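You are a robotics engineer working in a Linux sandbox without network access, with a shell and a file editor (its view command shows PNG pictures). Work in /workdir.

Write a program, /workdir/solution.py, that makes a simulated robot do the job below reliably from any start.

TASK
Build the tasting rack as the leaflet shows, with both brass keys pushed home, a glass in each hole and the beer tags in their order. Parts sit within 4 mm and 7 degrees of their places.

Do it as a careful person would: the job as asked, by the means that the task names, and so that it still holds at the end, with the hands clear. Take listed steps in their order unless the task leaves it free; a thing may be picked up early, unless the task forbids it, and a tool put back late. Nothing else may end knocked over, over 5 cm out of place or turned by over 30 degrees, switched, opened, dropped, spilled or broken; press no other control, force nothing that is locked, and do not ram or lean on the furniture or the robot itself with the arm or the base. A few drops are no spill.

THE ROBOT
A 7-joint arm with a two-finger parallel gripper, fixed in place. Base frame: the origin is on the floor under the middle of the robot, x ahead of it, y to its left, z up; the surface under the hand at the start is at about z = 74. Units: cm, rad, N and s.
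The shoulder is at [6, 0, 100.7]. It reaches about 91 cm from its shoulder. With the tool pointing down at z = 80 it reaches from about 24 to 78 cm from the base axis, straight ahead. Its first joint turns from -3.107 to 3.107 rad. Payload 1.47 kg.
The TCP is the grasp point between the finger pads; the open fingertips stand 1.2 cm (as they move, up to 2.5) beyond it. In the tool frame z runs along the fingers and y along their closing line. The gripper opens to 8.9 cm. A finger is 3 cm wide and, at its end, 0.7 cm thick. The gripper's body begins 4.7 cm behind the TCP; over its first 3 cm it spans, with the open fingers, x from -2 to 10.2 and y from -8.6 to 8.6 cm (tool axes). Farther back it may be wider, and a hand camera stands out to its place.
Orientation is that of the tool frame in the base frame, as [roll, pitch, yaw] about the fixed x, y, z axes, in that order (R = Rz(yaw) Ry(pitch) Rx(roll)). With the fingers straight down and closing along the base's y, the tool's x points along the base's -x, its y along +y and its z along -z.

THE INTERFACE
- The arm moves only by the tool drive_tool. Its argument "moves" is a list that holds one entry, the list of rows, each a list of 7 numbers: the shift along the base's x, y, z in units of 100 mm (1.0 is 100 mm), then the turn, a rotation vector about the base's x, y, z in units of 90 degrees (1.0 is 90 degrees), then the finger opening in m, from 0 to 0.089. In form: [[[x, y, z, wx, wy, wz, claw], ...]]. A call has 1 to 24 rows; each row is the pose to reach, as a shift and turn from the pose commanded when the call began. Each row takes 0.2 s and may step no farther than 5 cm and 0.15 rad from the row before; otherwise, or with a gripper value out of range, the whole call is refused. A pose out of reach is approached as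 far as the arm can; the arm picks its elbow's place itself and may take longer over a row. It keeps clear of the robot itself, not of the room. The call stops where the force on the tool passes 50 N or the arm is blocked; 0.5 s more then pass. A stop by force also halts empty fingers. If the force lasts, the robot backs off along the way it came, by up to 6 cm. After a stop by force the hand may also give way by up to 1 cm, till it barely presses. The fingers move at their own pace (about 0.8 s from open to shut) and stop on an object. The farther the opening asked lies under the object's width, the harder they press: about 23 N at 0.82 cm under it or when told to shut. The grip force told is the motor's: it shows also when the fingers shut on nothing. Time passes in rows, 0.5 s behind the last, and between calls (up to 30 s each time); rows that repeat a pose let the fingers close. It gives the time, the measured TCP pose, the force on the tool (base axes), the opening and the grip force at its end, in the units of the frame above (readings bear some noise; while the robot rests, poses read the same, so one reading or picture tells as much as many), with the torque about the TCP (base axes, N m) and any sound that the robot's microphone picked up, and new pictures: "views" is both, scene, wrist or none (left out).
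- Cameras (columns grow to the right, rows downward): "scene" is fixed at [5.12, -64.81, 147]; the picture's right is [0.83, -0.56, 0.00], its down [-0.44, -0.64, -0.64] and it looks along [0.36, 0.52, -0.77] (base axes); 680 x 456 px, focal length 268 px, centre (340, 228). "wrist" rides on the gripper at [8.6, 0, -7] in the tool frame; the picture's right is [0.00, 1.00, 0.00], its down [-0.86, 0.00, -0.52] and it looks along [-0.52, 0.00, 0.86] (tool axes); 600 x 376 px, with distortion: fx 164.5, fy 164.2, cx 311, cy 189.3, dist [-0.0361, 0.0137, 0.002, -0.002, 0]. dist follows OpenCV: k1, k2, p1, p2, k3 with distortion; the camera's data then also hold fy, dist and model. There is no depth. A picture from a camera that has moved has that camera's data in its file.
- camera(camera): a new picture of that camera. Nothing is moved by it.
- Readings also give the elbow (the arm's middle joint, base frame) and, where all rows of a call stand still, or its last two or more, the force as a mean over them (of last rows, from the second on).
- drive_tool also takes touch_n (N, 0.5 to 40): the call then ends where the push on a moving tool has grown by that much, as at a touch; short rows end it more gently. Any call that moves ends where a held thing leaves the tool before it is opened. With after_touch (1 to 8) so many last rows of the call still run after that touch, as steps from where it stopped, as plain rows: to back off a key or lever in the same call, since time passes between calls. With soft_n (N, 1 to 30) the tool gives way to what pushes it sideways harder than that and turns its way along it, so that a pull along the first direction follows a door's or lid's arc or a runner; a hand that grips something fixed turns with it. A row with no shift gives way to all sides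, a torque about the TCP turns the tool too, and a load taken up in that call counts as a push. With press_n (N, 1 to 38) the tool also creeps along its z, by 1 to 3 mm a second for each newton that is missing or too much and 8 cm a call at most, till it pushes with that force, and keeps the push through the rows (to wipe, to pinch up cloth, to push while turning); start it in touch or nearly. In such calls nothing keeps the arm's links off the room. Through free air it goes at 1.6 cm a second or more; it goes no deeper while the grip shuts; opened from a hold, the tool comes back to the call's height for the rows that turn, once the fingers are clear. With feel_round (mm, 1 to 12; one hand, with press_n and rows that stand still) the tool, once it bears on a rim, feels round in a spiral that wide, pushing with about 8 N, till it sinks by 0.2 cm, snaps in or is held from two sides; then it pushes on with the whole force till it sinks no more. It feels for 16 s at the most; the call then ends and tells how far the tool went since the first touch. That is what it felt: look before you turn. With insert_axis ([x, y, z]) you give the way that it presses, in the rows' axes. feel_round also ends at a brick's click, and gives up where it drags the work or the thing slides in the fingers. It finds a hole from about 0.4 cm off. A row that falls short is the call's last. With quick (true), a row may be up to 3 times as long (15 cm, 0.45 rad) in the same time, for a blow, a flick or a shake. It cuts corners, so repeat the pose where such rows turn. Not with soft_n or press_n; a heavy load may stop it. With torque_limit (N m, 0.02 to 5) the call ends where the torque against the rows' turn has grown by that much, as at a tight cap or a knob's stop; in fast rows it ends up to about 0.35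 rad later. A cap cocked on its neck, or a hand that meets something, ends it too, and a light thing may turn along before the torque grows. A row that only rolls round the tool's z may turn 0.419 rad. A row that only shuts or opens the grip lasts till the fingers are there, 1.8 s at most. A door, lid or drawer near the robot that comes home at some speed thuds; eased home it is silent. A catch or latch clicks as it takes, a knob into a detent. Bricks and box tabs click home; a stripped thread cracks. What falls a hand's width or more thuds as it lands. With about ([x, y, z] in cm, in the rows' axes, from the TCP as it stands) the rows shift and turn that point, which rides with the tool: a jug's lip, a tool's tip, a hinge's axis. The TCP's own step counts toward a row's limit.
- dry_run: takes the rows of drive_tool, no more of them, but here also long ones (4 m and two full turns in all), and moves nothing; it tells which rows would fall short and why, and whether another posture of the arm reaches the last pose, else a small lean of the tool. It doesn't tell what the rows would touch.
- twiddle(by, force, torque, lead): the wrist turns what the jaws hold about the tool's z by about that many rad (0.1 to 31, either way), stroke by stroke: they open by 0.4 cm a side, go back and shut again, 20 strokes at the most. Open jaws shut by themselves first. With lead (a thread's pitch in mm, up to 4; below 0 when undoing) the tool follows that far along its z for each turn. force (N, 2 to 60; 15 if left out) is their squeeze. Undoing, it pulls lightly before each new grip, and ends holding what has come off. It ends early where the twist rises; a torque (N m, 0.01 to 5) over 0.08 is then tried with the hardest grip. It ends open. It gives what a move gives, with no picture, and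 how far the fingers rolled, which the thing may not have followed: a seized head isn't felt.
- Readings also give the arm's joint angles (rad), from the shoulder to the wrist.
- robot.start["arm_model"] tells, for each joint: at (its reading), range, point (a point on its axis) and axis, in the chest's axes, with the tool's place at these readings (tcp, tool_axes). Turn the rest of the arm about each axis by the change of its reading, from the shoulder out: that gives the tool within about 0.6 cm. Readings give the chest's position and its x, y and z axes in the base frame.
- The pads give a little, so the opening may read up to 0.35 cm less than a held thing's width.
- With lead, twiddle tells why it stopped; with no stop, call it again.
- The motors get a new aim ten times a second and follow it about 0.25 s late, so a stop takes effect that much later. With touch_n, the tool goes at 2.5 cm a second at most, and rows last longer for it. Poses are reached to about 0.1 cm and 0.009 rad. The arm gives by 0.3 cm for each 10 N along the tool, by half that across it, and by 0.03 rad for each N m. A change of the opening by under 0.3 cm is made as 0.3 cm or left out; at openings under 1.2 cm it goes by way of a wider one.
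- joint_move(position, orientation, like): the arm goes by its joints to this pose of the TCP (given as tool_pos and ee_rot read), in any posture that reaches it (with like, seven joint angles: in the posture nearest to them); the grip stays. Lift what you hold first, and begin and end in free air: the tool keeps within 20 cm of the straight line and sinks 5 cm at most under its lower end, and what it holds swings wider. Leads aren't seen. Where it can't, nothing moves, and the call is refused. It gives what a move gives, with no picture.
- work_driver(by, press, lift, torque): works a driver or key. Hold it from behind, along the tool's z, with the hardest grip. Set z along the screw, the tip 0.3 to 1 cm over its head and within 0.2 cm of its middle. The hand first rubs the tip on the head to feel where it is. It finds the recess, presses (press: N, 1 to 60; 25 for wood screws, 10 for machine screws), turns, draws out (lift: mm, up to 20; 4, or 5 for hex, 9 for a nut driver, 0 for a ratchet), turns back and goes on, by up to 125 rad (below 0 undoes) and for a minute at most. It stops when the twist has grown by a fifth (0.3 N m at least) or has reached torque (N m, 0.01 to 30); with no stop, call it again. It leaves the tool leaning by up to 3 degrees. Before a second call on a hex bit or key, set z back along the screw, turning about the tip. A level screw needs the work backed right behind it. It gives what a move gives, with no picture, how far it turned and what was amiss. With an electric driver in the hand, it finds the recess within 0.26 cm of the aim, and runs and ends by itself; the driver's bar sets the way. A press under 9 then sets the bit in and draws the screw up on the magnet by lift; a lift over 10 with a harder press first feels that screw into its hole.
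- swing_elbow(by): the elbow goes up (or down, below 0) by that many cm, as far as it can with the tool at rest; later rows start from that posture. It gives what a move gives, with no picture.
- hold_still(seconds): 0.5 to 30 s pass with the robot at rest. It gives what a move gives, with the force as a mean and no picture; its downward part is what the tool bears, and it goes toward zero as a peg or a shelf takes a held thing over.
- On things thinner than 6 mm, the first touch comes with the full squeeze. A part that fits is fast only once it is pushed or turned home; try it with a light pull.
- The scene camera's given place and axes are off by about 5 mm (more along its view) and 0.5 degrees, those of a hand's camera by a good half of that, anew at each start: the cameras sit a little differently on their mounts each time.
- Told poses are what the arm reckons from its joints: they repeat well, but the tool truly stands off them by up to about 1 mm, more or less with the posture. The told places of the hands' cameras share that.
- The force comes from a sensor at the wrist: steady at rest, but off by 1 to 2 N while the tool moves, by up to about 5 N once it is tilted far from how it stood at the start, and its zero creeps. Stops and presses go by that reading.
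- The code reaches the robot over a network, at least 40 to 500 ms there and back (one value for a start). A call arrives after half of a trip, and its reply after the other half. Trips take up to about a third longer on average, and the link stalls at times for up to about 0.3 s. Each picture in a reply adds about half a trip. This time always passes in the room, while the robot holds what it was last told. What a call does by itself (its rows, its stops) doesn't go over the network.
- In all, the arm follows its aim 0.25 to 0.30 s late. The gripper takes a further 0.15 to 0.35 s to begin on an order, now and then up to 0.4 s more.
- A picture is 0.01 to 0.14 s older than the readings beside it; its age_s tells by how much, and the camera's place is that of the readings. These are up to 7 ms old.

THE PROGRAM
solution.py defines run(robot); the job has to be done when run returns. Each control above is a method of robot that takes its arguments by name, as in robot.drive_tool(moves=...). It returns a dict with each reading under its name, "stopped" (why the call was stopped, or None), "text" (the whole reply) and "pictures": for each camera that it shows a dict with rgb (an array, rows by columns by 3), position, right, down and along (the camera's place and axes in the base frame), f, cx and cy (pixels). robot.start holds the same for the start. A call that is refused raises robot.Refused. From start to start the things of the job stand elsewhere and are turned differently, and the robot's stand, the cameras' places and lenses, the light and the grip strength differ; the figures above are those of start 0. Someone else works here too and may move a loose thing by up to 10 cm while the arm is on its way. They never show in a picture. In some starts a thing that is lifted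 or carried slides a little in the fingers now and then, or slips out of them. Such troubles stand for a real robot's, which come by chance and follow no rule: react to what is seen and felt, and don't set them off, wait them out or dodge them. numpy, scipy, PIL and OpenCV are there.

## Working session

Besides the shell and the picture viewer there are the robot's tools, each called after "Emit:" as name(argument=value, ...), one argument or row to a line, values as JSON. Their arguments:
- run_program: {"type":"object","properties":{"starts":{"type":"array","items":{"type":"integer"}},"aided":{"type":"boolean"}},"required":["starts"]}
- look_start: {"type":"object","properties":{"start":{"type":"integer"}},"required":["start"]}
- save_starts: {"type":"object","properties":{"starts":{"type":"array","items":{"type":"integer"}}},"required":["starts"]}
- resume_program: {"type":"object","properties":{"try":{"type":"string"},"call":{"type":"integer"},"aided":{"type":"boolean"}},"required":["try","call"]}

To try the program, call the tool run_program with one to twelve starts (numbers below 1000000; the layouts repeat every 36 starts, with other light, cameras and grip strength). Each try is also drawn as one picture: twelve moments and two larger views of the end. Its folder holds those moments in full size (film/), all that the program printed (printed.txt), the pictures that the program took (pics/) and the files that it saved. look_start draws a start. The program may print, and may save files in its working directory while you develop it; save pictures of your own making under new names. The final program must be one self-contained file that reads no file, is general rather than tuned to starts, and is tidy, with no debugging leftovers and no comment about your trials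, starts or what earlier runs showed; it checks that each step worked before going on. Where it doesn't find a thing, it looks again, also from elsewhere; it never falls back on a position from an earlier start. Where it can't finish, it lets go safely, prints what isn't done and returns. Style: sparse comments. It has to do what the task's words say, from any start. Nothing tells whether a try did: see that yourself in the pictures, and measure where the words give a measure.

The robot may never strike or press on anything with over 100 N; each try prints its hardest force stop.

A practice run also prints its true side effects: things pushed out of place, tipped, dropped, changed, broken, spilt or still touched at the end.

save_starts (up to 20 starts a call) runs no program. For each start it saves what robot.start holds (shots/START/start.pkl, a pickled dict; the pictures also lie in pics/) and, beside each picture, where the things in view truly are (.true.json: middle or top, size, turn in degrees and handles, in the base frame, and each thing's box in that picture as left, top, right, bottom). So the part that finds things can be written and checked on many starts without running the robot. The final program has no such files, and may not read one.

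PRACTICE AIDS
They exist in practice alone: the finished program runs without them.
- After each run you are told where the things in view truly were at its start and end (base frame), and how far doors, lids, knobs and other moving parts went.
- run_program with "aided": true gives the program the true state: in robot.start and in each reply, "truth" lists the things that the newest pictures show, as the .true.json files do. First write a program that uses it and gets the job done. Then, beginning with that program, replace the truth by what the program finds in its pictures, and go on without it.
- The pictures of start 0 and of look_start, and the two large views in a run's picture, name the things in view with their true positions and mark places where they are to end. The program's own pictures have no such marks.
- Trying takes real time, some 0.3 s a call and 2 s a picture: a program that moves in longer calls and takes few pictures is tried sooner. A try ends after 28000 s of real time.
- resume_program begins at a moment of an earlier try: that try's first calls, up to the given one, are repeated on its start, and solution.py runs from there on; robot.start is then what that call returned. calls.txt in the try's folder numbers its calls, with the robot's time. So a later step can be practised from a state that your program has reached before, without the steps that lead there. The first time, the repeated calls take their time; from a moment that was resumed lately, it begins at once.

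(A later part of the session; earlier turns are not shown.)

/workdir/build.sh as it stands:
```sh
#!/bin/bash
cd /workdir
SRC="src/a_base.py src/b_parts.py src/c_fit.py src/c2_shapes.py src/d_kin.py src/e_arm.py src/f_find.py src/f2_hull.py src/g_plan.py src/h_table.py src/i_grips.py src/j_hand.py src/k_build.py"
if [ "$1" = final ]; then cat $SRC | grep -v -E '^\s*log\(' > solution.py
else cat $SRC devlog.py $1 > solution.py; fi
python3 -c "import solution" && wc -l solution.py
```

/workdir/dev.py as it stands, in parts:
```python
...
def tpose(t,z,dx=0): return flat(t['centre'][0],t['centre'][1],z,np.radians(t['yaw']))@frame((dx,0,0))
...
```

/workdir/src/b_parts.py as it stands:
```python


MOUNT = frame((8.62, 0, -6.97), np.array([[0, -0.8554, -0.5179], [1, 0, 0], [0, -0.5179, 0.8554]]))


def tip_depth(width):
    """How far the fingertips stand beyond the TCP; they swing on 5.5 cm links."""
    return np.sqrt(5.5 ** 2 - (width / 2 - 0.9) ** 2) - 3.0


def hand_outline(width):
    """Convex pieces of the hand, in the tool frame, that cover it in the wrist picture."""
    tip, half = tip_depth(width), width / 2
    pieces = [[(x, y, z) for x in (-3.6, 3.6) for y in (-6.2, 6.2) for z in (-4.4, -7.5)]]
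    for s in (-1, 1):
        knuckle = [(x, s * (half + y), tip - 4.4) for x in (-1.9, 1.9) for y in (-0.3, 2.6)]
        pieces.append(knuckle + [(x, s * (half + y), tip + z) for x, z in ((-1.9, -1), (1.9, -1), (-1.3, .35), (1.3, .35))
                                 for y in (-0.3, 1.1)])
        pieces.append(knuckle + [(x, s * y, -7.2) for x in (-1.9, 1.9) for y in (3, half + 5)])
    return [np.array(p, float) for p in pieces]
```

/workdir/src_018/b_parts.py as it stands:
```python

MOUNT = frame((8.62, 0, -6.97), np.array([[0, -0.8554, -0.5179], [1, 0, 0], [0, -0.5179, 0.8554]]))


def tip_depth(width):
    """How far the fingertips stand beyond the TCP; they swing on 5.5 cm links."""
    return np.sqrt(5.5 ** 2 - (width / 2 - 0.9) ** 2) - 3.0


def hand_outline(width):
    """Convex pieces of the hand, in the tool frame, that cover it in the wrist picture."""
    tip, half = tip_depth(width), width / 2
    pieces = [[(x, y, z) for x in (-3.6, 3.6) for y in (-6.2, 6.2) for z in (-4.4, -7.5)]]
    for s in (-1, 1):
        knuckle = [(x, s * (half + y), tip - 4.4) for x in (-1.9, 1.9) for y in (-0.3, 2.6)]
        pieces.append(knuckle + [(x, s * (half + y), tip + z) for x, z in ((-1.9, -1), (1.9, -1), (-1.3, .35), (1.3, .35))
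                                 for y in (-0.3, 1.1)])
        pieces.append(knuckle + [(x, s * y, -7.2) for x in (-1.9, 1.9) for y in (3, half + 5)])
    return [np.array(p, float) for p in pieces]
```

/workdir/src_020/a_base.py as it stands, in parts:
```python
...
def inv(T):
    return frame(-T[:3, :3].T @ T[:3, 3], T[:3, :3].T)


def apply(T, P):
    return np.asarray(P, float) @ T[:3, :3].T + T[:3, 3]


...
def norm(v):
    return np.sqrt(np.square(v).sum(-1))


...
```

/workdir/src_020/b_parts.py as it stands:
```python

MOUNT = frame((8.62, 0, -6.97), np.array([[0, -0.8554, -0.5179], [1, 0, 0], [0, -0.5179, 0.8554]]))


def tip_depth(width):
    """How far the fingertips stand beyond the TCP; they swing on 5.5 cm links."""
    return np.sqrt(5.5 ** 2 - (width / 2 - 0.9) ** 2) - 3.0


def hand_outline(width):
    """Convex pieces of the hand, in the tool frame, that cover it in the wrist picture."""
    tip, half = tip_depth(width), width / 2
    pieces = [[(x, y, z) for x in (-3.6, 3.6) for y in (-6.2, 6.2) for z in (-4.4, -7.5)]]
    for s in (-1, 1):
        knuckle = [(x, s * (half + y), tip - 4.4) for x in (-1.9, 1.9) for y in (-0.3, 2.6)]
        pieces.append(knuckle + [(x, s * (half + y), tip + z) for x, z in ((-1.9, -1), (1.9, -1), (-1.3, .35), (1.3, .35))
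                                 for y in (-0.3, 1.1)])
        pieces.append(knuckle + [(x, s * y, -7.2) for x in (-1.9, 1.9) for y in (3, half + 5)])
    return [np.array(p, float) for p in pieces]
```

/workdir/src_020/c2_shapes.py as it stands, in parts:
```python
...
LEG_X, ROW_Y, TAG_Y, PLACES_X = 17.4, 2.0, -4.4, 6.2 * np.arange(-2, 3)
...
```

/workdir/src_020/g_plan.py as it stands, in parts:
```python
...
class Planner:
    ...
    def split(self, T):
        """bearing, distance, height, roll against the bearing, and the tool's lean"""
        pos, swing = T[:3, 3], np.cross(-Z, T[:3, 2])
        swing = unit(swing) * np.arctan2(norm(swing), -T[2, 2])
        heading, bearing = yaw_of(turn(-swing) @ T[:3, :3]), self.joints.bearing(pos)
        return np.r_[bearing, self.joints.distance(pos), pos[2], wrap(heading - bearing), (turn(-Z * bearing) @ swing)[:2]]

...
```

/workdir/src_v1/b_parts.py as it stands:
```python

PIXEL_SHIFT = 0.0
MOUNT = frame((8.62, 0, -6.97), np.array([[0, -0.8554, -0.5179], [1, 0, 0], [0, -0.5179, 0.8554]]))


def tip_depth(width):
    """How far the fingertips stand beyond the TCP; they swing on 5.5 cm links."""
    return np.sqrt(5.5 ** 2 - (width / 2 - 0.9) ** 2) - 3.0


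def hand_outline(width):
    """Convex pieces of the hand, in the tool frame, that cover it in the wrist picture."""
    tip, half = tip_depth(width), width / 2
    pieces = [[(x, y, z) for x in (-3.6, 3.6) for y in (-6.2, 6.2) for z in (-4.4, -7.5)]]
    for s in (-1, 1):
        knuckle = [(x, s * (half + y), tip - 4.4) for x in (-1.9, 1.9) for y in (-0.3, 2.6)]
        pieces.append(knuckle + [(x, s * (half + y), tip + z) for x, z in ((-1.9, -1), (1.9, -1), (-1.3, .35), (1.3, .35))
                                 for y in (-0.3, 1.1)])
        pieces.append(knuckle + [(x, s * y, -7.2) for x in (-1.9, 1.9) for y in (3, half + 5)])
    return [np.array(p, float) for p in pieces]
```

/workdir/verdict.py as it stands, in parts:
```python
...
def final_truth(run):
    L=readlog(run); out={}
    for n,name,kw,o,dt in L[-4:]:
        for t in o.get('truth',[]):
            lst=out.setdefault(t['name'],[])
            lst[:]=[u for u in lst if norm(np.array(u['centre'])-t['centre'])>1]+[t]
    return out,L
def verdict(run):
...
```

View /workdir/runs/021_start83/film.png

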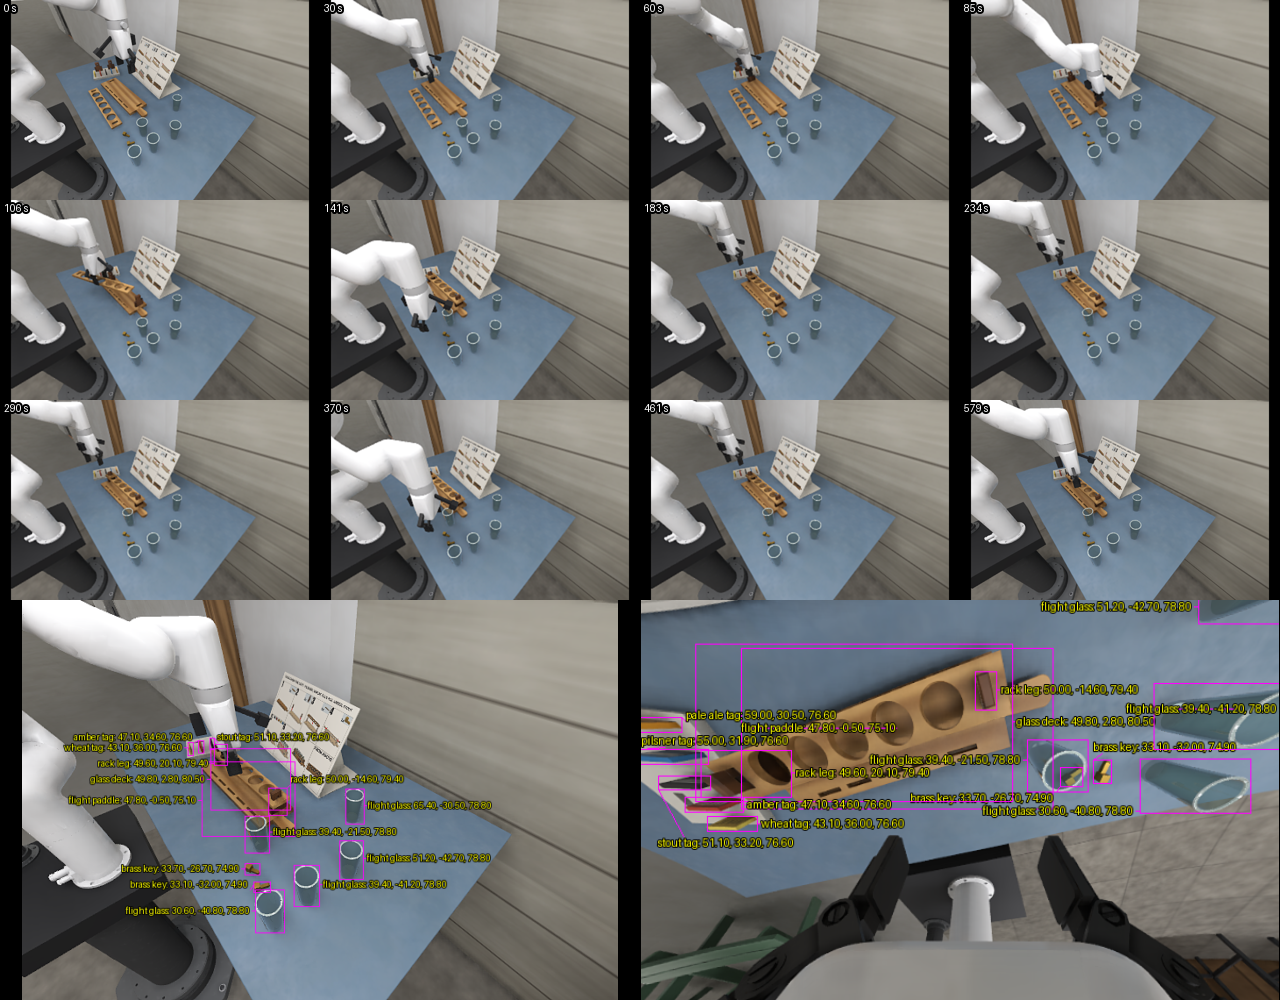

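```bash
cd /workdir; python3 - <<'E'
from PIL import Image
import glob
n=['074','078','082','089','092','099']
ims=[Image.open(f'runs/021_start83/pics/{k}_wrist.png') for k in n]
W=Image.new('RGB',(1200,376*3))
for i,m in enumerate(ims): W.paste(m,(600*(i%2),376*(i//2)))
W.save('/tmp/a.png')
E
sed -n 55,72p runs/021_start83/calls.txt; ls runs/021_start83/pics | grep png | tr '\n' ' '
```

```text
55 109.8 s drive_tool
56 115.3 s drive_tool
57 116.4 s drive_tool
58 117.9 s drive_tool
59 119.1 s drive_tool
60 119.2 s camera
61 125.2 s drive_tool
62 127.0 s drive_tool
63 127.1 s camera
64 128.1 s swing_elbow
65 129.8 s drive_tool
66 129.9 s camera
67 130.8 s drive_tool
68 132.1 s drive_tool
69 133.0 s drive_tool
70 134.4 s drive_tool
71 135.3 s swing_elbow
72 140.8 s drive_tool
000_scene.png 000_wrist.png 002_wrist.png 005_wrist.png 007_wrist.png 010_wrist.png 012_wrist.png 016_wrist.png 019_wrist.png 021_wrist.png 024_wrist.png 031_wrist.png 037_wrist.png 040_wrist.png 049_wrist.png 055_wrist.png 059_wrist.png 068_wrist.png 075_wrist.png 079_wrist.png 082_wrist.png 092_wrist.png 095_wrist.png 097_wrist.png 099_wrist.png 102_wrist.png 105_wrist.png 108_wrist.png 110_wrist.png 114_wrist.png 122_wrist.png 124_wrist.png 126_wrist.png 129_wrist.png 131_wrist.png 134_wrist.png 137_wrist.png 139_wrist.png 141_wrist.png 150_wrist.png 152_wrist.png 154_wrist.png 156_wrist.png 158_wrist.png 161_wrist.png 164_wrist.png 166_wrist.png 168_wrist.png 176_wrist.png 178_wrist.png 181_wrist.png 183_wrist.png 185_wrist.png 188_wrist.png 191_wrist.png 193_wrist.png 196_wrist.png 204_wrist.png 206_wrist.png 208_wrist.png 210_wrist.png 212_wrist.png 215_wrist.png 218_wrist.png 220_wrist.png 223_wrist.png 232_wrist.png 234_wrist.png 236_wrist.png 238_wrist.png 240_wrist.png 243_wrist.png 246_wrist.png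 248_wrist.png 250_wrist.png 258_wrist.png 260_wrist.png 262_wrist.png 264_wrist.png 266_wrist.png 269_wrist.png 272_wrist.png 274_wrist.png 276_wrist.png 283_wrist.png 286_wrist.png 288_wrist.png 290_wrist.png 292_wrist.png 294_wrist.png 297_wrist.png Traceback (most recent call last):
  File "<stdin>", line 4, in <module>
    fp = builtins.open(filename, "rb")
FileNotFoundError: [Errno 2] No such file or directory: 'runs/021_start83/pics/074_wrist.png'
```

View /tmp/a.png

```text
The path /tmp/a.png does not exist. Please provide a valid path.
```

```bash
cd /workdir; python3 - <<'E'
from PIL import Image
import glob
n=['075','079','082','092','095','097','099','102']
ims=[Image.open(f'runs/021_start83/pics/{k}_wrist.png') for k in n]
W=Image.new('RGB',(1200,376*4))
for i,m in enumerate(ims): W.paste(m,(600*(i%2),376*(i//2)))
W.resize((900,1128)).save('/tmp/a.png')
E
./build.sh
```

```text
1990 solution.py
```

View /tmp/a.png

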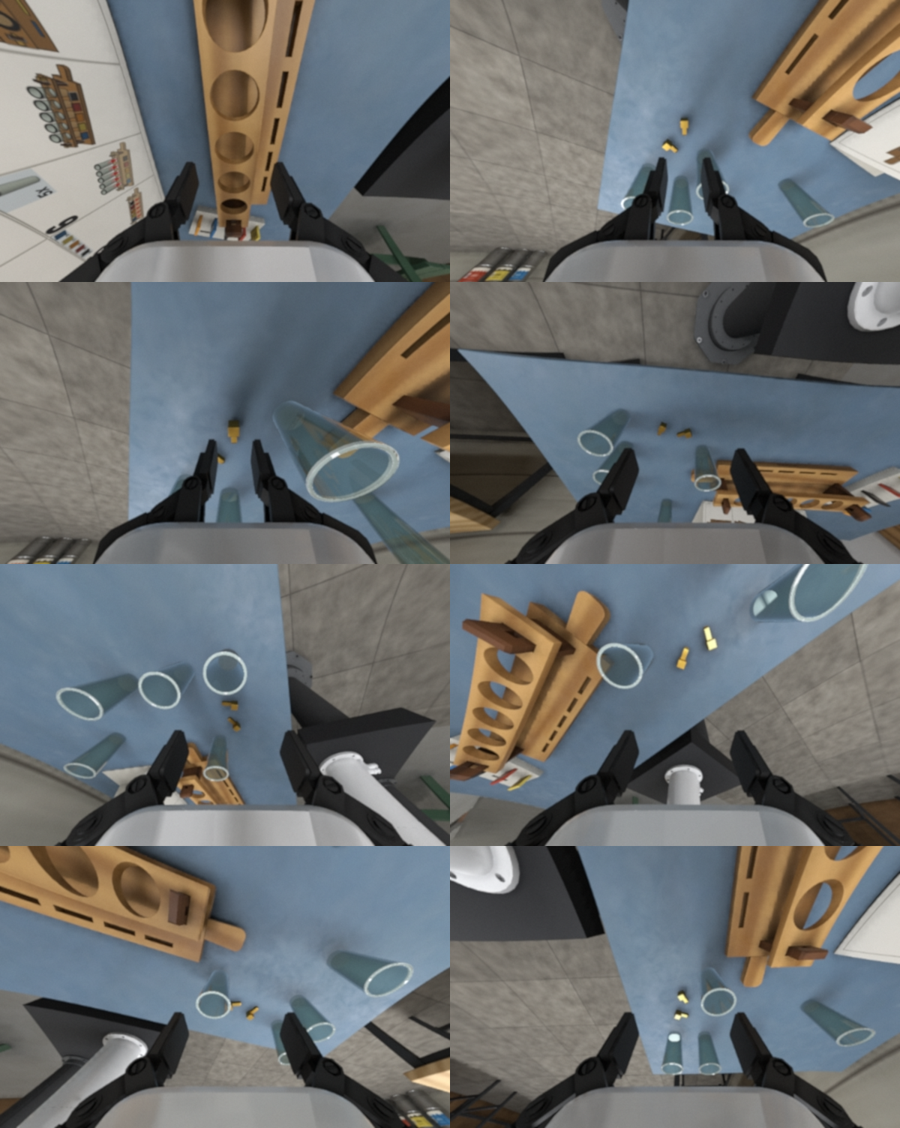

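Emit:
run_program(
  starts=[83,76,77,74],
  aided=true,
)

```text
start 83: the program ran to its end; ended at 653 s after 327 calls; force stops 0; side effects: none; picture: runs/022_start83/film.png
truly, at the start (base frame, cm): flight paddle middle [47.8, -0.5, 75.1], turned -89.0 degrees; rack leg middle [48.6, 41.5, 78.9], turned -109.0 degrees; brass key middle [33.7, -26.7, 74.9], turned 116.0 degrees; rack leg middle [58.1, 38.2, 78.9], turned -109.0 degrees; brass key middle [33.1, -32.0, 74.9], turned 158.0 degrees; glass deck middle [33.9, 1.1, 74.6], turned 87.0 degrees; flight glass middle [30.6, -40.8, 78.8], turned -122.0 degrees; pilsner tag middle [55.0, 31.9, 76.6], turned -109.0 degrees; flight glass middle [51.2, -42.7, 78.8], turned 113.0 degrees; wheat tag middle [43.1, 36.0, 76.6], turned -109.0 degrees; flight glass middle [65.4, -30.5, 78.8], turned -143.0 degrees; pale ale tag middle [59.0, 30.5, 76.6], turned -109.0 degrees; flight glass middle [39.4, -41.2, 78.8], turned 13.0 degrees; amber tag middle [47.1, 34.6, 76.6], turned -109.0 degrees; flight glass middle [40.9, -31.4, 78.8], turned -134.0 degrees; stout tag middle [51.1, 33.2, 76.6], turned -109.0 degrees
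truly, at the end (base frame, cm): flight paddle middle [47.8, -0.5, 75.0], turned -89.0 degrees; rack leg middle [50.0, -14.7, 79.4], turned -89.0 degrees; brass key middle [49.6, 20.4, 82.0], turned 91.0 degrees; rack leg middle [49.6, 20.1, 79.4], turned -89.0 degrees; brass key middle [50.0, -14.9, 82.0], turned -89.0 degrees; glass deck middle [49.8, 2.7, 80.5], turned -90.0 degrees; flight glass middle [49.8, -3.4, 80.9], turned -139.0 degrees; pilsner tag middle [43.3, 15.1, 77.0], turned -89.0 degrees; flight glass middle [49.9, 9.0, 80.9], turned -123.0 degrees; wheat tag middle [43.3, 8.9, 77.0], turned -89.0 degrees; flight glass middle [49.8, 15.1, 80.9], turned -50.0 degrees; pale ale tag middle [43.4, 2.7, 77.0], turned -90.0 degrees; flight glass middle [49.8, 2.7, 80.9], turned 127.0 degrees; amber tag middle [43.5, -3.5, 77.0], turned -89.0 degrees; flight glass middle [50.0, -9.6, 80.9], turned -163.0 degrees; stout tag middle [43.5, -9.7, 77.0], turned 91.0 degrees
Trouble: the stout tag slipped out of the fingers

start 76: the program ran to its end; ended at 533 s after 262 calls; force stops 0; side effects: none; picture: runs/022_start76/film.png
truly, at the start (base frame, cm): flight paddle middle [56.3, 34.6, 75.1], turned -41.0 degrees; rack leg middle [25.5, 58.4, 78.9], turned -41.0 degrees; brass key middle [43.4, 16.4, 74.9], turned -111.0 degrees; rack leg middle [32.0, 66.0, 78.9], turned -41.0 degrees; brass key middle [55.4, 1.1, 74.9], turned 7.0 degrees; glass deck middle [43.4, 26.0, 74.6], turned -45.0 degrees; flight glass middle [70.0, -2.4, 78.8], turned 118.0 degrees; pilsner tag middle [36.8, 60.8, 76.6], turned -41.0 degrees; flight glass middle [86.5, -0.3, 78.8], turned 80.0 degrees; wheat tag middle [28.5, 51.2, 76.6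], turned -41.0 degrees; flight glass middle [65.8, 4.9, 78.8], turned 132.0 degrees; pale ale tag middle [39.5, 64.0, 76.6], turned -41.0 degrees; flight glass middle [86.4, 21.3, 78.8], turned 79.0 degrees; amber tag middle [31.3, 54.4, 76.6], turned -41.0 degrees; flight glass middle [75.5, 11.2, 78.8], turned 78.0 degrees; stout tag middle [34.0, 57.6, 76.6], turned -41.0 degrees
truly, at the end (base frame, cm): flight paddle middle [56.3, 34.6, 75.0], turned -41.0 degrees; rack leg middle [68.3, 26.8, 79.4], turned -42.0 degrees; brass key middle [68.5, 26.7, 82.0], turned -42.0 degrees; rack leg middle [42.2, 49.8, 79.4], turned -41.0 degrees; brass key middle [42.0, 50.0, 82.0], turned 139.0 degrees; glass deck middle [55.3, 38.3, 80.5], turned 138.0 degrees; flight glass middle [60.0, 34.1, 80.9], turned 106.0 degrees; pilsner tag middle [41.7, 41.7, 77.0], turned -42.0 degrees; flight glass middle [50.7, 42.5, 80.9], turned 53.0 degrees; wheat tag middle [46.3, 37.7, 77.0], turned -42.0 degrees; flight glass middle [64.6, 30.2, 80.9], turned 106.0 degrees; pale ale tag middle [51.0, 33.5, 77.0], turned -42.0 degrees; flight glass middle [46.0, 46.6, 80.9], turned 67.0 degrees; amber tag middle [55.6, 29.4, 77.0], turned -41.0 degrees; flight glass middle [55.3, 38.3, 80.9], turned 36.0 degrees; stout tag middle [60.2, 25.3, 77.0], turned -41.0 degrees

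start 77: the program ran to its end; ended at 660 s after 335 calls; force stops 0; side effects: none; picture: runs/022_start77/film.png
truly, at the start (base frame, cm): flight paddle middle [44.7, 38.6, 75.1], turned -44.0 degrees; rack leg middle [10.0, 68.6, 78.9], turned -41.0 degrees; brass key middle [59.3, 43.0, 74.9], turned 123.0 degrees; rack leg middle [16.6, 76.1, 78.9], turned -41.0 degrees; brass key middle [60.0, 5.2, 74.9], turned -36.0 degrees; glass deck middle [27.6, 35.7, 74.6], turned -40.0 degrees; flight glass middle [52.1, 10.5, 78.8], turned -63.0 degrees; pilsner tag middle [21.3, 70.9, 76.6], turned -41.0 degrees; flight glass middle [75.1, 32.4, 78.8], turned -80.0 degrees; wheat tag middle [13.0, 61.4, 76.6], turned -41.0 degrees; flight glass middle [64.5, 10.9, 78.8], turned 129.0 degrees; pale ale tag middle [24.1, 74.0, 76.6], turned -41.0 degrees; flight glass middle [44.7, 5.0, 78.8], turned 0.0 degrees; amber tag middle [15.8, 64.6, 76.6], turned -41.0 degrees; flight glass middle [68.2, 22.2, 78.8], turned 82.0 degrees; stout tag middle [18.6, 67.7, 76.6], turned -41.0 degrees
truly, at the end (base frame, cm): flight paddle middle [44.7, 38.6, 75.0], turned -44.0 degrees; rack leg middle [56.1, 30.2, 79.4], turned 136.0 degrees; brass key middle [56.3, 30.0, 82.0], turned -44.0 degrees; rack leg middle [31.2, 54.4, 79.4], turned -44.0 degrees; brass key middle [31.0, 54.6, 82.0], turned 136.0 degrees; glass deck middle [43.7, 42.3, 80.5], turned 136.0 degrees; flight glass middle [48.2, 38.0, 80.9], turned -107.0 degrees; pilsner tag middle [30.3, 46.4, 77.0], turned -44.0 degrees; flight glass middle [34.8, 51.0, 80.9], turned -4.0 degrees; wheat tag middle [34.7, 42.1, 77.0], turned -45.0 degrees; flight glass middle [43.7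, 42.4, 80.9], turned -125.0 degrees; pale ale tag middle [39.2, 37.7, 77.0], turned -44.0 degrees; flight glass middle [52.6, 33.6, 80.9], turned -29.0 degrees; amber tag middle [43.7, 33.4, 77.0], turned -45.0 degrees; flight glass middle [39.1, 46.7, 80.9], turned -172.0 degrees; stout tag middle [48.1, 29.1, 77.0], turned -44.0 degrees
Trouble: the leg is no longer where it was
Trouble: the glass has been moved

start 74: the program ran to its end; ended at 597 s after 320 calls; force stops 0; side effects: none; picture: runs/022_start74/film.png
truly, at the start (base frame, cm): flight paddle middle [55.0, 24.3, 75.1], turned 140.0 degrees; rack leg middle [27.6, 49.3, 78.9], turned -48.0 degrees; brass key middle [85.9, 13.0, 74.9], turned 15.0 degrees; rack leg middle [35.1, 56.0, 78.9], turned -48.0 degrees; brass key middle [74.4, -7.7, 74.9], turned -100.0 degrees; glass deck middle [32.5, 28.0, 74.6], turned -45.0 degrees; flight glass middle [34.2, 13.8, 78.8], turned 15.0 degrees; pilsner tag middle [39.2, 50.3, 76.6], turned -48.0 degrees; flight glass middle [64.4, -6.8, 78.8], turned 103.0 degrees; wheat tag middle [29.8, 41.9, 76.6], turned -48.0 degrees; flight glass middle [69.6, -15.3, 78.8], turned 140.0 degrees; pale ale tag middle [42.3, 53.1, 76.6], turned -48.0 degrees; flight glass middle [88.1, -0.1, 78.8], turned -17.0 degrees; amber tag middle [32.9, 44.7, 76.6], turned -48.0 degrees; flight glass middle [77.5, 3.1, 78.8], turned 63.0 degrees; stout tag middle [36.0, 47.5, 76.6], turned -48.0 degrees
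truly, at the end (base frame, cm): flight paddle middle [55.0, 24.3, 75.0], turned 140.0 degrees; rack leg middle [42.9, 31.9, 79.4], turned 140.0 degrees; brass key middle [42.6, 32.1, 82.0], turned 140.0 degrees; rack leg middle [69.4, 9.4, 79.4], turned 140.0 degrees; glass deck middle [56.1, 20.7, 80.5], turned -40.0 degrees; flight glass middle [46.7, 28.8, 80.9], turned -40.0 degrees; pilsner tag middle [69.8, 17.6, 77.0], turned 140.0 degrees; flight glass middle [51.4, 24.7, 80.9], turned 78.0 degrees; wheat tag middle [65.1, 21.5, 77.0], turned 140.0 degrees; flight glass middle [56.1, 20.7, 80.9], turned 129.0 degrees; pale ale tag middle [60.4, 25.5, 77.0], turned 140.0 degrees; flight glass middle [65.4, 12.8, 80.9], turned -26.0 degrees; amber tag middle [55.6, 29.5, 77.0], turned 140.0 degrees; flight glass middle [61.0, 16.6, 80.9], turned 37.0 degrees; stout tag middle [50.9, 33.5, 77.0], turned 140.0 degrees; slotted block middle [34.0, 49.7, 74.8], turned -48.0 degrees
```

```bash
cd /workdir; OMP_NUM_THREADS=1 python3 verdict.py 022; grep -n -B7 -A12 "TROUBLE" runs/022_start77/notes.txt | cut -c1-190 | head -70; sed -n 1,30p dev.py | cut -c1-200; sed -n 125,160p dev.py | cut -c1-220
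```

```text
022_start74 worst 0.37 OK t=597
022_start76 worst 0.31 OK t=532
022_start77 worst 0.17 OK t=660
022_start83 worst 0.31 OK t=653
34-34 fit paddle [-0.013  0.031  0.036 -0.    -0.     0.   ] 0.86 325
35-34 fit leg [ 0.011  0.046 -0.002 -0.006 -0.003 -0.003] 0.589 33
36-34 confirm leg True 0.047 0.007
37-34 pick leg [10.01  68.594 75.61 ] 2.908 1.2 [ 1.512 68.739 82.502 -0.664  0.    -0.   ]
38-35 travel 11 [ 1.512 68.739 87.002 -0.664  0.    -0.   ] [ 1.281  0.946  0.459  0.972 -0.386  1.3    0.82 ] None
39-36 fit block [ 0.     0.025  0.006 -0.     0.     0.003] 0.863 472
40-36 fit leg [-0.005 -0.018  0.     0.     0.    -0.   ] 0.586 75
41:36 TROUBLE the leg is no longer where it was None
42-37 travel 15 [ 1.419 63.692 91.    -2.206  0.     0.   ] [ 1.286  0.63   0.19   1.333 -0.124  1.189  2.274] None
43-39 travel 11 [ 1.391 69.863 91.    -0.979  0.     0.   ] [ 1.26   1.004  0.344  0.719 -0.29   1.454  1.075] None
44-41 travel 11 [ 1.512 63.742 91.     0.     0.     0.   ] [ 1.1    0.712  0.62   1.319 -0.415  1.237  0.223] None
45-43 elbow [ 1.155  0.689  0.531  1.321 -0.351  1.223  0.192] None (np.float64(0.018326911247495935), np.float64(0.0027246069299245693))
46-44 travel 11 [ 1.633 69.863 91.     0.979  0.     0.   ] [ 1.415  1.056  0.625  0.691 -0.538  1.506 -0.81 ] None
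47-46 elbow [ 1.419  1.049  0.607  0.696 -0.522  1.501 -0.812] None (np.float64(0.004386501799572419), np.float64(0.002459423699023215))
48-47 travel 11 [ 1.606 63.692 91.     2.206  0.     0.   ] [ 1.054  0.798  0.864  1.309 -0.602  1.299 -1.887] None
49-48 fit leg [-0.052 -0.021 -0.03  -0.003  0.006 -0.023] 0.693 423
50-48 fit leg [-0.069 -0.01  -0.154 -0.     0.     0.066] 0.71 416
51-48 fit leg [-0.061  0.006 -0.107 -0.     0.     0.076] 0.712 415
52-48 fit leg [-0.149 -0.042  0.094  0.    -0.     0.006] 0.188 151
53-48 fit leg [ 0.154  0.019  0.175 -0.    -0.    -0.003] 0.241 205
--
290-252 fit paddle [-0.009  0.034  0.005  0.     0.     0.001] 0.706 168
291-255 lower [0.01  0.121 0.018] [0.2 0.3 0.3] stopped in row 7: the force on
292-258 fit paddle [-0.006 -0.015 -0.006  0.     0.    -0.   ] 0.74 347
293-258 rim 0.74678785 [-0.    0.08  0.  ]
294-258 confirm glass True 0.08 0.0
295-258 pick glass [64.4 11.  74. ] 2.866 5.2 [ 0.187 59.432 83.731  0.075  0.     0.   ]
296-259 travel 16 [ 0.187 59.432 88.231  0.075  0.     0.   ] [ 0.585  0.552 -0.497  1.607  0.288  1.063 -0.257] None
297:260 TROUBLE the glass has been moved None
298-261 travel 17 [ 0.088 57.772 91.    -1.802  0.     0.   ] [ 0.801  0.583 -0.899  1.649  0.492  1.152  1.492] None
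299-263 elbow [ 0.572  0.473 -0.586  1.663  0.288  1.094  1.618] None (np.float64(0.03609457217830054), np.float64(0.001944489284685035))
300-264 travel 11 [ 0.108 65.753 91.    -0.622  0.     0.   ] [ 0.3    0.744 -0.312  1.166  0.218  1.265  0.515] None
301-266 travel 11 [ 0.135 53.055 91.     0.451  0.     0.   ] [ 0.279  0.257 -0.157  1.892  0.049  0.997 -0.487] None
302-268 travel 11 [ 0.319 60.526 91.     1.368  0.     0.   ] [ 0.267  0.506  0.063  1.524 -0.03   1.115 -1.353] None
303-270 travel 11 [ 0.234 54.068 91.     2.653  0.     0.   ] [ 0.019  0.291  0.234  1.848 -0.077  1.007 -2.601] None
304-273 travel 42 [ 0.171 45.025 91.    -2.605  0.     0.   ] [ 0.265  0.    -0.093  2.213 -0.003  0.923  2.609] None
305-275 travel 11 [ 0.051 56.005 91.    -1.285  0.     0.   ] [ 0.152  0.353 -0.115  1.752  0.045  1.04   1.253] None
306-277 travel 11 [ 0.289 51.112 91.    -0.423  0.     0.   ] [ 0.204  0.192  0.087  1.972 -0.019  0.979  0.433] None
307-279 travel 11 [ 0.389 63.512 91.     0.578  0.     0.   ] [ 0.215  0.634  0.248  1.337 -0.154  1.196 -0.49 ] None
308-281 travel 11 [ 0.451 51.506 91.     1.715  0.     0.   ] [-0.005  0.229  0.489  1.958 -0.127  0.983 -1.621] None
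309-283 travel 12 [ 1.115 50.589 96.     0.     0.     0.   ] [ 0.433  0.166  0.726  1.906 -0.126  1.117  0.089] None
import json,pickle,glob,os,sys
for _f in ('a_base','b_parts','c_fit','c2_shapes','d_kin','e_arm','f_find','f2_hull','g_plan','h_table','i_grips','j_hand','k_build'):
    exec(open(f'/workdir/src/{_f}.py').read())
def loadpic(path):
    c=json.load(open(path+'.json')); c['rgb']=cv2.imread(path+'.png')[:,:,::-1].copy(); return c
def draw(fit,zoom=3,crop=True,only=None):
    ims={}
    for s,idx,uv,n,off,w in fit.detail:
        if id(s.view) not in ims:
            im=s.view.rgb[:,:,::-1].astype(np.uint8).copy()
            cs,_=cv2.findContours(1-s.view.free,cv2.RETR_LIST,cv2.CHAIN_APPROX_NONE); cv2.drawContours(im,cs,-1,(255,0,255),1)
            ims[id(s.view)]=[cv2.resize(im,None,fx=zoom,fy=zoom,interpolation=cv2.INTER_CUBIC),[]]
        im,pts=ims[id(s.view)]
        for p,o,ww in zip(uv,off,w):
            q=(p+.5)*zoom-.5; pts.append(q)
            cv2.circle(im,tuple(np.round(q*16).astype(int)),12,(0,255,0) if abs(o)<.7 and ww>.1 else (0,0,255),-1,cv2.LINE_AA,4)
    out=[]
    for im,pts in ims.values():
        if crop:
            lo=np.maximum(np.min(pts,0)-15*zoom,0).astype(int); hi=(np.max(pts,0)+15*zoom).astype(int); im=im[lo[1]:hi[1],lo[0]:hi[0]]
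        out.append(im)
    return out
def sheet(ims,path='v/a.png',W=1900):
    rows=[];cur=[];w=0
    for im in ims:
        im=im[:,:W]
        if w+im.shape[1]>W: rows.append(cur);cur=[];w=0
        cur.append(im);w+=im.shape[1]
    rows.append(cur)
    R=[]
        c=[t for t in L[n]['truth'] if t['name']==tn]
        out.append((name,table,table.all[idx],dropped,W,min(c,key=lambda t:norm(np.array(t['centre'][:2])-dropped[:2,3])) if c else None,where))
    return out
class Stop(BaseException): pass
class Fake:
    Refused=type('Refused',(Exception,),{})
    def __init__(s,run,last): s.L=readlog(run); s.start=s.L[0][3]; s.n=0; s.last=last
    def __getattr__(s,name):
        def call(**kw):
            s.n+=1
            if s.n>s.last: raise Stop
            assert s.L[s.n][1]==name,(s.n,name,s.L[s.n][1]); return s.L[s.n][3]
        return call
def state_of(table): return [(t.pose,t.base and t.base.name,t.last) for t in table.all],table.top
def table_of(state):
    table=Table(); table.top=state[1]
    for t,(pose,bs,last) in zip(table.all,state[0]): t.pose,t.last=pose,last; t.base={'paddle':table.paddle,'block':table.block}.get(bs)
    return table
def views_of(run,V,tint):
    P=pics_of(readlog(run)); out=[]
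    for told,pose in V:
        p=min(P.values(),key=lambda p:norm(np.array(p['position'])-told[:3,3])+norm(np.array(p['right'])-told[:3,0]))
        v=View(p,8.89); v.pose=pose; v.tint=tints(v.rgb)-tint; out.append(v)
    return out
def searches(run):
    L={n:o for n,_,_,o,_ in readlog(run)}
    for n,kind,*d in dumps(run):
        if kind=='search':
            idx,spot,state,V,tint=d; table=table_of(state); thing=table.all[idx]
            tn={'key':'brass key','leg':'rack leg','deck':'glass deck','glass':'flight glass'}.get(thing.name,thing.name)
            known=[o.middle for o in table.others(thing) if o.name==thing.name]
            c=[t for m in range(n-8,n+1) for t in L[m].get('truth',[]) if t['name']==tn and all(norm(k-t['centre'])>1.5 for k in known)]
            yield n,table,thing,views_of(run,V,tint),spot,c[-1] if c else None
log_state=state_of
```

```bash
cd /workdir; cat > q32.py <<'E'
import sys; sys.argv0=sys.argv[:]
exec(open('/workdir/verdict.py').read().split("if __name__")[0])
for r in sys.argv[1:]:
  for d in sorted(glob.glob(f'runs/{r}*')):
    T,L=final_truth(d[5:])
    if 'flight paddle' not in T: continue
    P=inv(tpose(T['flight paddle'][0],76.1,-3.3))
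    want=[('rack leg',(x,2,3.25)) for x in(-17.4,17.4)]+[('glass deck',(0,2,4.4))]+[('brass key',(x,2,5.95)) for x in(-17.65,17.65)]
    want+=[('flight glass',(x,2,4.75)) for x in PLACES_X]
    s=''
    for nm,p in want:
        c=[(norm(apply(P,t['centre'])-p),apply(P,t['centre'])-p,t) for t in T.get(nm,[])]
        if c:
            _,e,t=min(c,key=lambda c:c[0]); s+=' %s%+3.0f,%+3.0f t%d'%(nm.split()[1][0],e[0]*100,e[1]*100,t['tilt'])
    print(d[5:8],d[14:],s)
E
OMP_NUM_THREADS=1 python3 q32.py 020 022; grep -n "lower\|confirm\|home\|rim" runs/022_start74/notes.txt | cut -c1-130 | tail -50
```

```text
020 36  l -5, -7 t0 l-12, +1 t0 d-13, +2 t0 k-10, -6 t0 k -7, +0 t0 g -4, +5 t0 g-13, +4 t0 g-13, +2 t0 g-22,+11 t0 g -2, +8 t0
020 45  l -3, -0 t0 l +5, -2 t0 d +5, +2 t0 k +0, -7 t0 k +1, +5 t0 g -1, +3 t0 g +9, +3 t0 g+11, -5 t0 g+14, +2 t0 g +3, +9 t0
020 52  l +0, +0 t0 l +0, +0 t0 d-10, +0 t0 k -5, +0 t0 k -5,+10 t0 g +0, +0 t0 g +0, +0 t0 g +0,+10 t0 g +0,+10 t0 g +0,+10 t0
020 63  l +9, -3 t0 l +1, -6 t0 d +1, -8 t0 k +5, -3 t0 k -3,-12 t0 g-11, +6 t0 g+13, -4 t0 g +1, -8 t0 g +3, +3 t0 g -1, -7 t0
020 64  l +5, -2 t0 l -3, +5 t0 d -2, +5 t0 k +2, -2 t0 k -7, -2 t0 g +0, -2 t0 g-12, -2 t0 g-16, +5 t0 g -0, +5 t0 g +2, +5 t0
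020 65  l +1, +8 t0 l -6, +9 t0 d -8,+18 t0 k -4,+17 t0 k -1,+10 t0 g +2, +5 t0 g +2,+17 t0 g -7, +8 t0 g -7,+10 t0 g-17,+11 t0
020 66  l +2, -2 t0 l +4, +9 t0 d +3, +9 t0 k +7, -3 t0 k -1,+10 t0 g +2, +5 t0 g +3, -3 t0 g +3, +9 t0 g +3,+10 t0 g -7,+12 t0
020 67  l-11,-16 t0 l -4, +8 t0 d-12, -5 t0 k -5,-19 t0 k -9,+10 t0 g -9, -4 t0 g-16, +0 t0 g-13, +5 t0 g +2, -8 t0 g -7, +6 t0
020 68  l -5,-12 t0 l -9, +0 t0 d -1,-10 t0 k -2, -7 t0 k -3, -3 t0 g -3, -9 t0 g +0, +2 t0 g -4, +0 t0 g +5, -9 t0 g-11, -3 t0
020 69  l +7, +2 t0 l +2, -6 t0 d -1, -7 t0 k +2, +1 t0 k +7, -4 t0 g +7, -2 t0 g-12, -0 t0 g -1, +3 t0 g +0, -5 t0 g+11, -2 t0
020 70  l+10,-11 t0 l +3,+20 t0 d -5, +7 t0 k +6,-14 t0 k +6,+23 t0 g -8, -3 t0 g -9, -2 t0 g-12,+13 t0 g +6,+23 t0 g -8, +9 t0
020 71  l -1,-19 t0 l -1, +3 t0 d -1, -8 t0 k +4,-10 t0 k +3,+15 t0 g -3, -6 t0 g +2, -3 t0 g -1, -8 t0 g+11, +1 t0 g-21,-15 t2
022 74  l +9,+16 t0 l +5, -4 t0 d+14, +5 t0 k +6,+18 t0 k+16, -0 t0 g+34,+12 t0 g -5, +4 t0 g+14, +5 t0 g+11, +1 t0 g+15,-11 t0
022 76  l +9,+22 t0 l +7, -1 t0 d+12,+14 t0 k +5,+24 t0 k +4, +4 t0 g +5,+30 t0 g +9,+29 t0 g+12,+14 t0 g+22, +5 t0 g +5,+12 t0
022 77  l +1, -1 t0 l -6,-12 t0 d +1, -3 t0 k -2, -1 t0 k -3,-13 t0 g -4, +4 t0 g-16, -6 t0 g -6, +4 t0 g +3, -0 t0 g +6,-11 t0
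022 83  l+13,+16 t0 l+14, -5 t0 d+14, +6 t0 k +8,+16 t0 k +9, -5 t0 g+14,+27 t0 g +4,+27 t0 g+14, +6 t0 g +3, -5 t0 g +4, +4 t0
44:48 confirm leg True 0.046 0.003
56:63 lower [-0.003  0.041  0.074] [-0.2 -0.2  0.1] stopped in row 2: the force on
59:66 confirm deck True 0.039 0.002
68:78 lower [ 0.045  0.031 -0.009] [ 0.1 -0.1  0.4] stopped in row 17: the force o
79:93 lower [-0.002  0.016 -0.454] [-0.1 -0.2 -0.2] None
80:94 lower [ 0.018  0.017 -0.004] [0.  0.  0.7] stopped in row 10: the force o
82:100 home 0.023 [ 0.  -0.8  0.2] None
85:103 confirm key True 0.007 0.0
95:116 lower [0.045 0.028 0.014] [-0.1  0.1  0.6] stopped in row 17: the force o
106:131 lower [-0.035  0.001 -0.474] [-0.2 -0.4 -0.4] None
107:132 lower [-0.045 -0.009  0.006] [-0.1  0.1  0.5] stopped in row 10: the force o
109:138 home 0.089 [-0.6  0.7  0.2] None
112:141 confirm key True 0.039 0.001
123:153 lower [-0.044 -0.008  0.055] [-0.2 -0.4  0.5] stopped in row 16: the force o
127:157 confirm pilsner tag True 0.063 0.003
137:169 lower [ 0.025  0.093 -0.113] [-0.3  1.   0.6] stopped in row 16: the force o
141:173 confirm wheat tag True 0.083 0.003
151:185 lower [0.099 0.036 0.384] [-0.2 -0.2  0.8] stopped in row 16: the force o
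155:189 confirm pale ale tag True 0.066 0.004
165:201 lower [-0.018  0.028  0.008] [-0.4  0.9  0.6] stopped in row 16: the force o
169:205 confirm amber tag True 0.038 0.002
179:217 lower [0.046 0.028 0.392] [-0.2  0.2  0.6] stopped in row 15: the force o
184:222 confirm stout tag True 0.068 0.003
187:224 rim 0.83435774 [0.24 0.   0.  ]
192:232 lower [ 0.095 -0.023  4.687] [ 1.1  0.1 -0.1] stopped in row 13: the force o
195:238 lower [0.095 0.006 4.749] [0.2 0.  0.4] stopped in row 16: the force o
196:241 lower [ 0.1   -0.041  4.749] [0.1 0.  0.4] stopped in row 7: the force on
197:244 lower [ 0.1   -0.057  4.669] [0.4 0.2 0.5] stopped in row 7: the force on
198:247 lower [ 0.048 -0.059  4.719] [ 0.1 -0.2  0.4] stopped in row 7: the force on
199:250 lower [ 0.092 -0.049  3.809] [1.  0.3 0.4] stopped in row 11: the force o
200:253 lower [0.083 0.004 4.749] [0.  0.1 0.2] stopped in row 7: the force on
201:257 lower [ 0.087  0.018 -0.221] [ 0.3 -0.4  0.8] stopped in row 6: the force on
203:260 rim 0.83760357 [-0.16  0.16  0.  ]
204:260 confirm glass True 0.226 0.0
207:262 rim 0.85374194 [0.08 0.   0.  ]
212:271 lower [0.081 0.016 0.051] [-0.2 -0.1  0.5] stopped in row 7: the force on
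214:274 rim 0.82186073 [0.16 0.   0.  ]
215:274 confirm glass True 0.16 0.0
218:276 rim 0.8707595 [ 0.16 -0.16  0.  ]
223:285 lower [ 0.052 -0.021  0.117] [-0.1 -0.3  0.5] stopped in row 7: the force on
225:288 rim 0.81577975 [-0. -0.  0.]
226:288 confirm glass True 0.0 0.0
229:290 rim 0.88135517 [-0.   -0.08  0.  ]
234:299 lower [-0.009 -0.015  0.059] [ 0.3 -0.5  0.5] stopped in row 7: the force on
236:302 rim 0.80183417 [-0. -0.  0.]
237:302 confirm glass True 0.0 0.0
240:304 rim 0.80958897 [-0.    0.08  0.  ]
245:313 lower [-0.033 -0.036 -0.312] [0.2 0.  0.5] stopped in row 7: the force on
247:316 rim 0.80819976 [-0.    0.08  0.  ]
248:316 confirm glass True 0.08 0.0
```

```bash
cd /workdir; for r in 012 014 017 020 022; do grep -H "TROUBLE" runs/${r}_*/notes.txt | sed 's/runs\///; s/\/notes.txt//' | cut -c1-110; done | awk '{k=$1; sub(/:.*/,"",k); if(c[k]++<3) print}' ; grep -n "def readlog" -A12 dev.py; grep -n "def pics_of" -A6 dev.py; grep -n "def tpose" -A4 dev.py; cat show.py
```

```text
012_start39:91 TROUBLE the key slipped out of the fingers stopped in row 4: the held thing left the tool; the 
012_start39:107 TROUBLE the key is no longer where it was None
012_start42:46 TROUBLE the leg does not go in None
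012_start42:58 TROUBLE the leg slipped out of the fingers stopped in row 7: the held thing left the tool; the 
012_start44:63 TROUBLE the key is no longer where it was None
012_start46:34 TROUBLE the leg does not go in None
012_start46:46 TROUBLE the leg slipped out of the fingers stopped in row 4: the held thing left the tool; the 
012_start47:30 TROUBLE the leg does not go in None
012_start47:67 TROUBLE the deck slipped out of the fingers stopped in row 4: the held thing left the tool; the
012_start51:73 TROUBLE the key slipped out of the fingers stopped in row 5: the held thing left the tool; the 
012_start51:88 TROUBLE the key is no longer where it was None
012_start59:92 TROUBLE the key slipped out of the fingers stopped in row 5: the held thing left the tool; the 
012_start59:106 TROUBLE the key is no longer where it was None
014_start39:212 TROUBLE the stout tag slipped out of the fingers stopped in row 4: the held thing left the too
014_start39:284 TROUBLE the stout tag was not found None
014_start39:361 TROUBLE the stout tag was not found None
014_start42:140 TROUBLE the wheat tag slipped out of the fingers stopped in row 6: the held thing left the too
014_start51:87 TROUBLE the key slipped out of the fingers stopped in row 5: the held thing left the tool; the 
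014_start51:165 TROUBLE the key did not stay as it was put None
014_start59:226 TROUBLE the glass slipped out of the fingers stopped in row 5: the held thing left the tool; t
017_start14:258 TROUBLE the glass slipped out of the fingers stopped in row 4: the held thing left the tool; t
017_start14:287 TROUBLE the glass did not stay as it was put None
017_start14:319 TROUBLE the glass did not stay as it was put None
017_start25:90 TROUBLE the key was not gripped properly None
017_start25:132 TROUBLE the key slipped out of the fingers stopped in row 13: the held thing left the tool; th
017_start27:263 TROUBLE the glass has been moved None
017_start29:91 TROUBLE the rack is not where it was None
017_start31:52 TROUBLE the deck slipped out of the fingers stopped in row 14: the held thing left the tool; th
017_start31:147 TROUBLE the key slipped out of the fingers stopped in row 6: the held thing left the tool; the
017_start31:384 TROUBLE the glass slipped out of the fingers stopped in row 1: the held thing left the tool; t
020_start36:128 TROUBLE the wheat tag slipped out of the fingers stopped in row 13: the held thing left the to
020_start36:251 TROUBLE the glass has been moved None
020_start63:121 TROUBLE the key slipped out of the fingers stopped in row 9: the held thing left the tool; the
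020_start63:181 TROUBLE the wheat tag slipped out of the fingers stopped in row 10: the held thing left the to
020_start64:100 TROUBLE the key slipped out of the fingers stopped in row 5: the held thing left the tool; the
020_start69:87 TROUBLE the key slipped out of the fingers stopped in row 5: the held thing left the tool; the 
022_start77:36 TROUBLE the leg is no longer where it was None
022_start77:260 TROUBLE the glass has been moved None
022_start83:208 TROUBLE the stout tag slipped out of the fingers stopped in row 10: the held thing left the to
36:def readlog(d):
37-    out=[]
38-    with open(glob.glob(f'/workdir/runs/{d}*/log.pkl')[0],'rb') as f:
39-        while True:
40-            try: out.append(pickle.load(f))
41-            except Exception: return out
42-def tool_of(o): return frame(o['tool_pos'],Rotation.from_euler('xyz',o['ee_rot']).as_matrix())
43:def readlog(d):
44-    out=[]
45-    p=f'/workdir/runs/{d}/log.pkl'
46-    if not os.path.exists(p): p=sorted(glob.glob(f'/workdir/runs/{d}*/log.pkl'))[0]
47-    with open(p,'rb') as f:
48-        while True:
49-            try: out.append(pickle.load(f))
50-            except Exception: return out
51-def pics_of(L,cam='wrist'): return {n:o['pictures'][cam] for n,name,kw,o,dt in L if isinstance(o,dict) and cam in (o.get('pictures') or {})}
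52-def bgr(p,z=1,box=None):
53-    im=np.array(p['rgb'] if isinstance(p,dict) else p.rgb)[:,:,::-1].astype(np.uint8)
54-    if box: im=im[box[1]:box[3],box[0]:box[2]]
55-    return cv2.resize(im,None,fx=z,fy=z,interpolation=cv2.INTER_CUBIC)
51:def pics_of(L,cam='wrist'): return {n:o['pictures'][cam] for n,name,kw,o,dt in L if isinstance(o,dict) and cam in (o.get('pictures') or {})}
52-def bgr(p,z=1,box=None):
53-    im=np.array(p['rgb'] if isinstance(p,dict) else p.rgb)[:,:,::-1].astype(np.uint8)
54-    if box: im=im[box[1]:box[3],box[0]:box[2]]
55-    return cv2.resize(im,None,fx=z,fy=z,interpolation=cv2.INTER_CUBIC)
56-def label(im,t):
57-    im=im.copy(); cv2.putText(im,str(t),(4,16),0,.55,(0,0,255),2); return im
88:def tpose(t,z,dx=0): return flat(t['centre'][0],t['centre'][1],z,np.radians(t['yaw']))@frame((dx,0,0))
89-def survey(s):
90-    L=readlog(f'008_start{s}'); V=[View(p,8.89) for p in pics_of(L).values()]
91-    from tab import truth
92-    T=truth(s)
exec(open('dev.py').read())
def show(run,a,b,names=(),text=False):
    L=readlog(run); P=None; last={}
    for n,name,kw,o,dt in L:
        if not isinstance(o,dict): continue
        for t in o.get('truth',[]):
            if t['name']=='flight paddle': P=tpose(t,76.1,-3.3)
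        s=[]
        for t in o.get('truth',[]):
            if any(x in t['name'] for x in names):
                k=(t['name'],tuple(t['centre']),t['yaw'],t['tilt'])
                if k not in last: s.append('%s %s y%.0f t%.0f'%(t['name'].split()[-1],t['centre'],t['yaw'],t['tilt'])); last[k]=1
        if a<=n<=b and name=='camera': print(n,'cam',s or '')
        elif a<=n<=b:
            opt={k:v for k,v in kw.items() if k not in('moves','like','position','orientation','camera')}
            print(n,name[:5],len(kw['moves'][0]) if 'moves' in kw else '',opt or '','t%.0f'%o['time_s'],o['tool_pos'],o['ee_rot'],'F',o['wrist_force'],'w',o['gripper_width'],(o['stopped'] or '')[:90],s or '',o.get('sound') or '')
            if text: print('    ',o['joint angles'],o['text'].split('\n')[-1][:300])
if __name__=='__main__': show(sys.argv[1],int(sys.argv[2]),int(sys.argv[3]),sys.argv[4].split(',') if len(sys.argv)>4 else (),len(sys.argv)>5)
```

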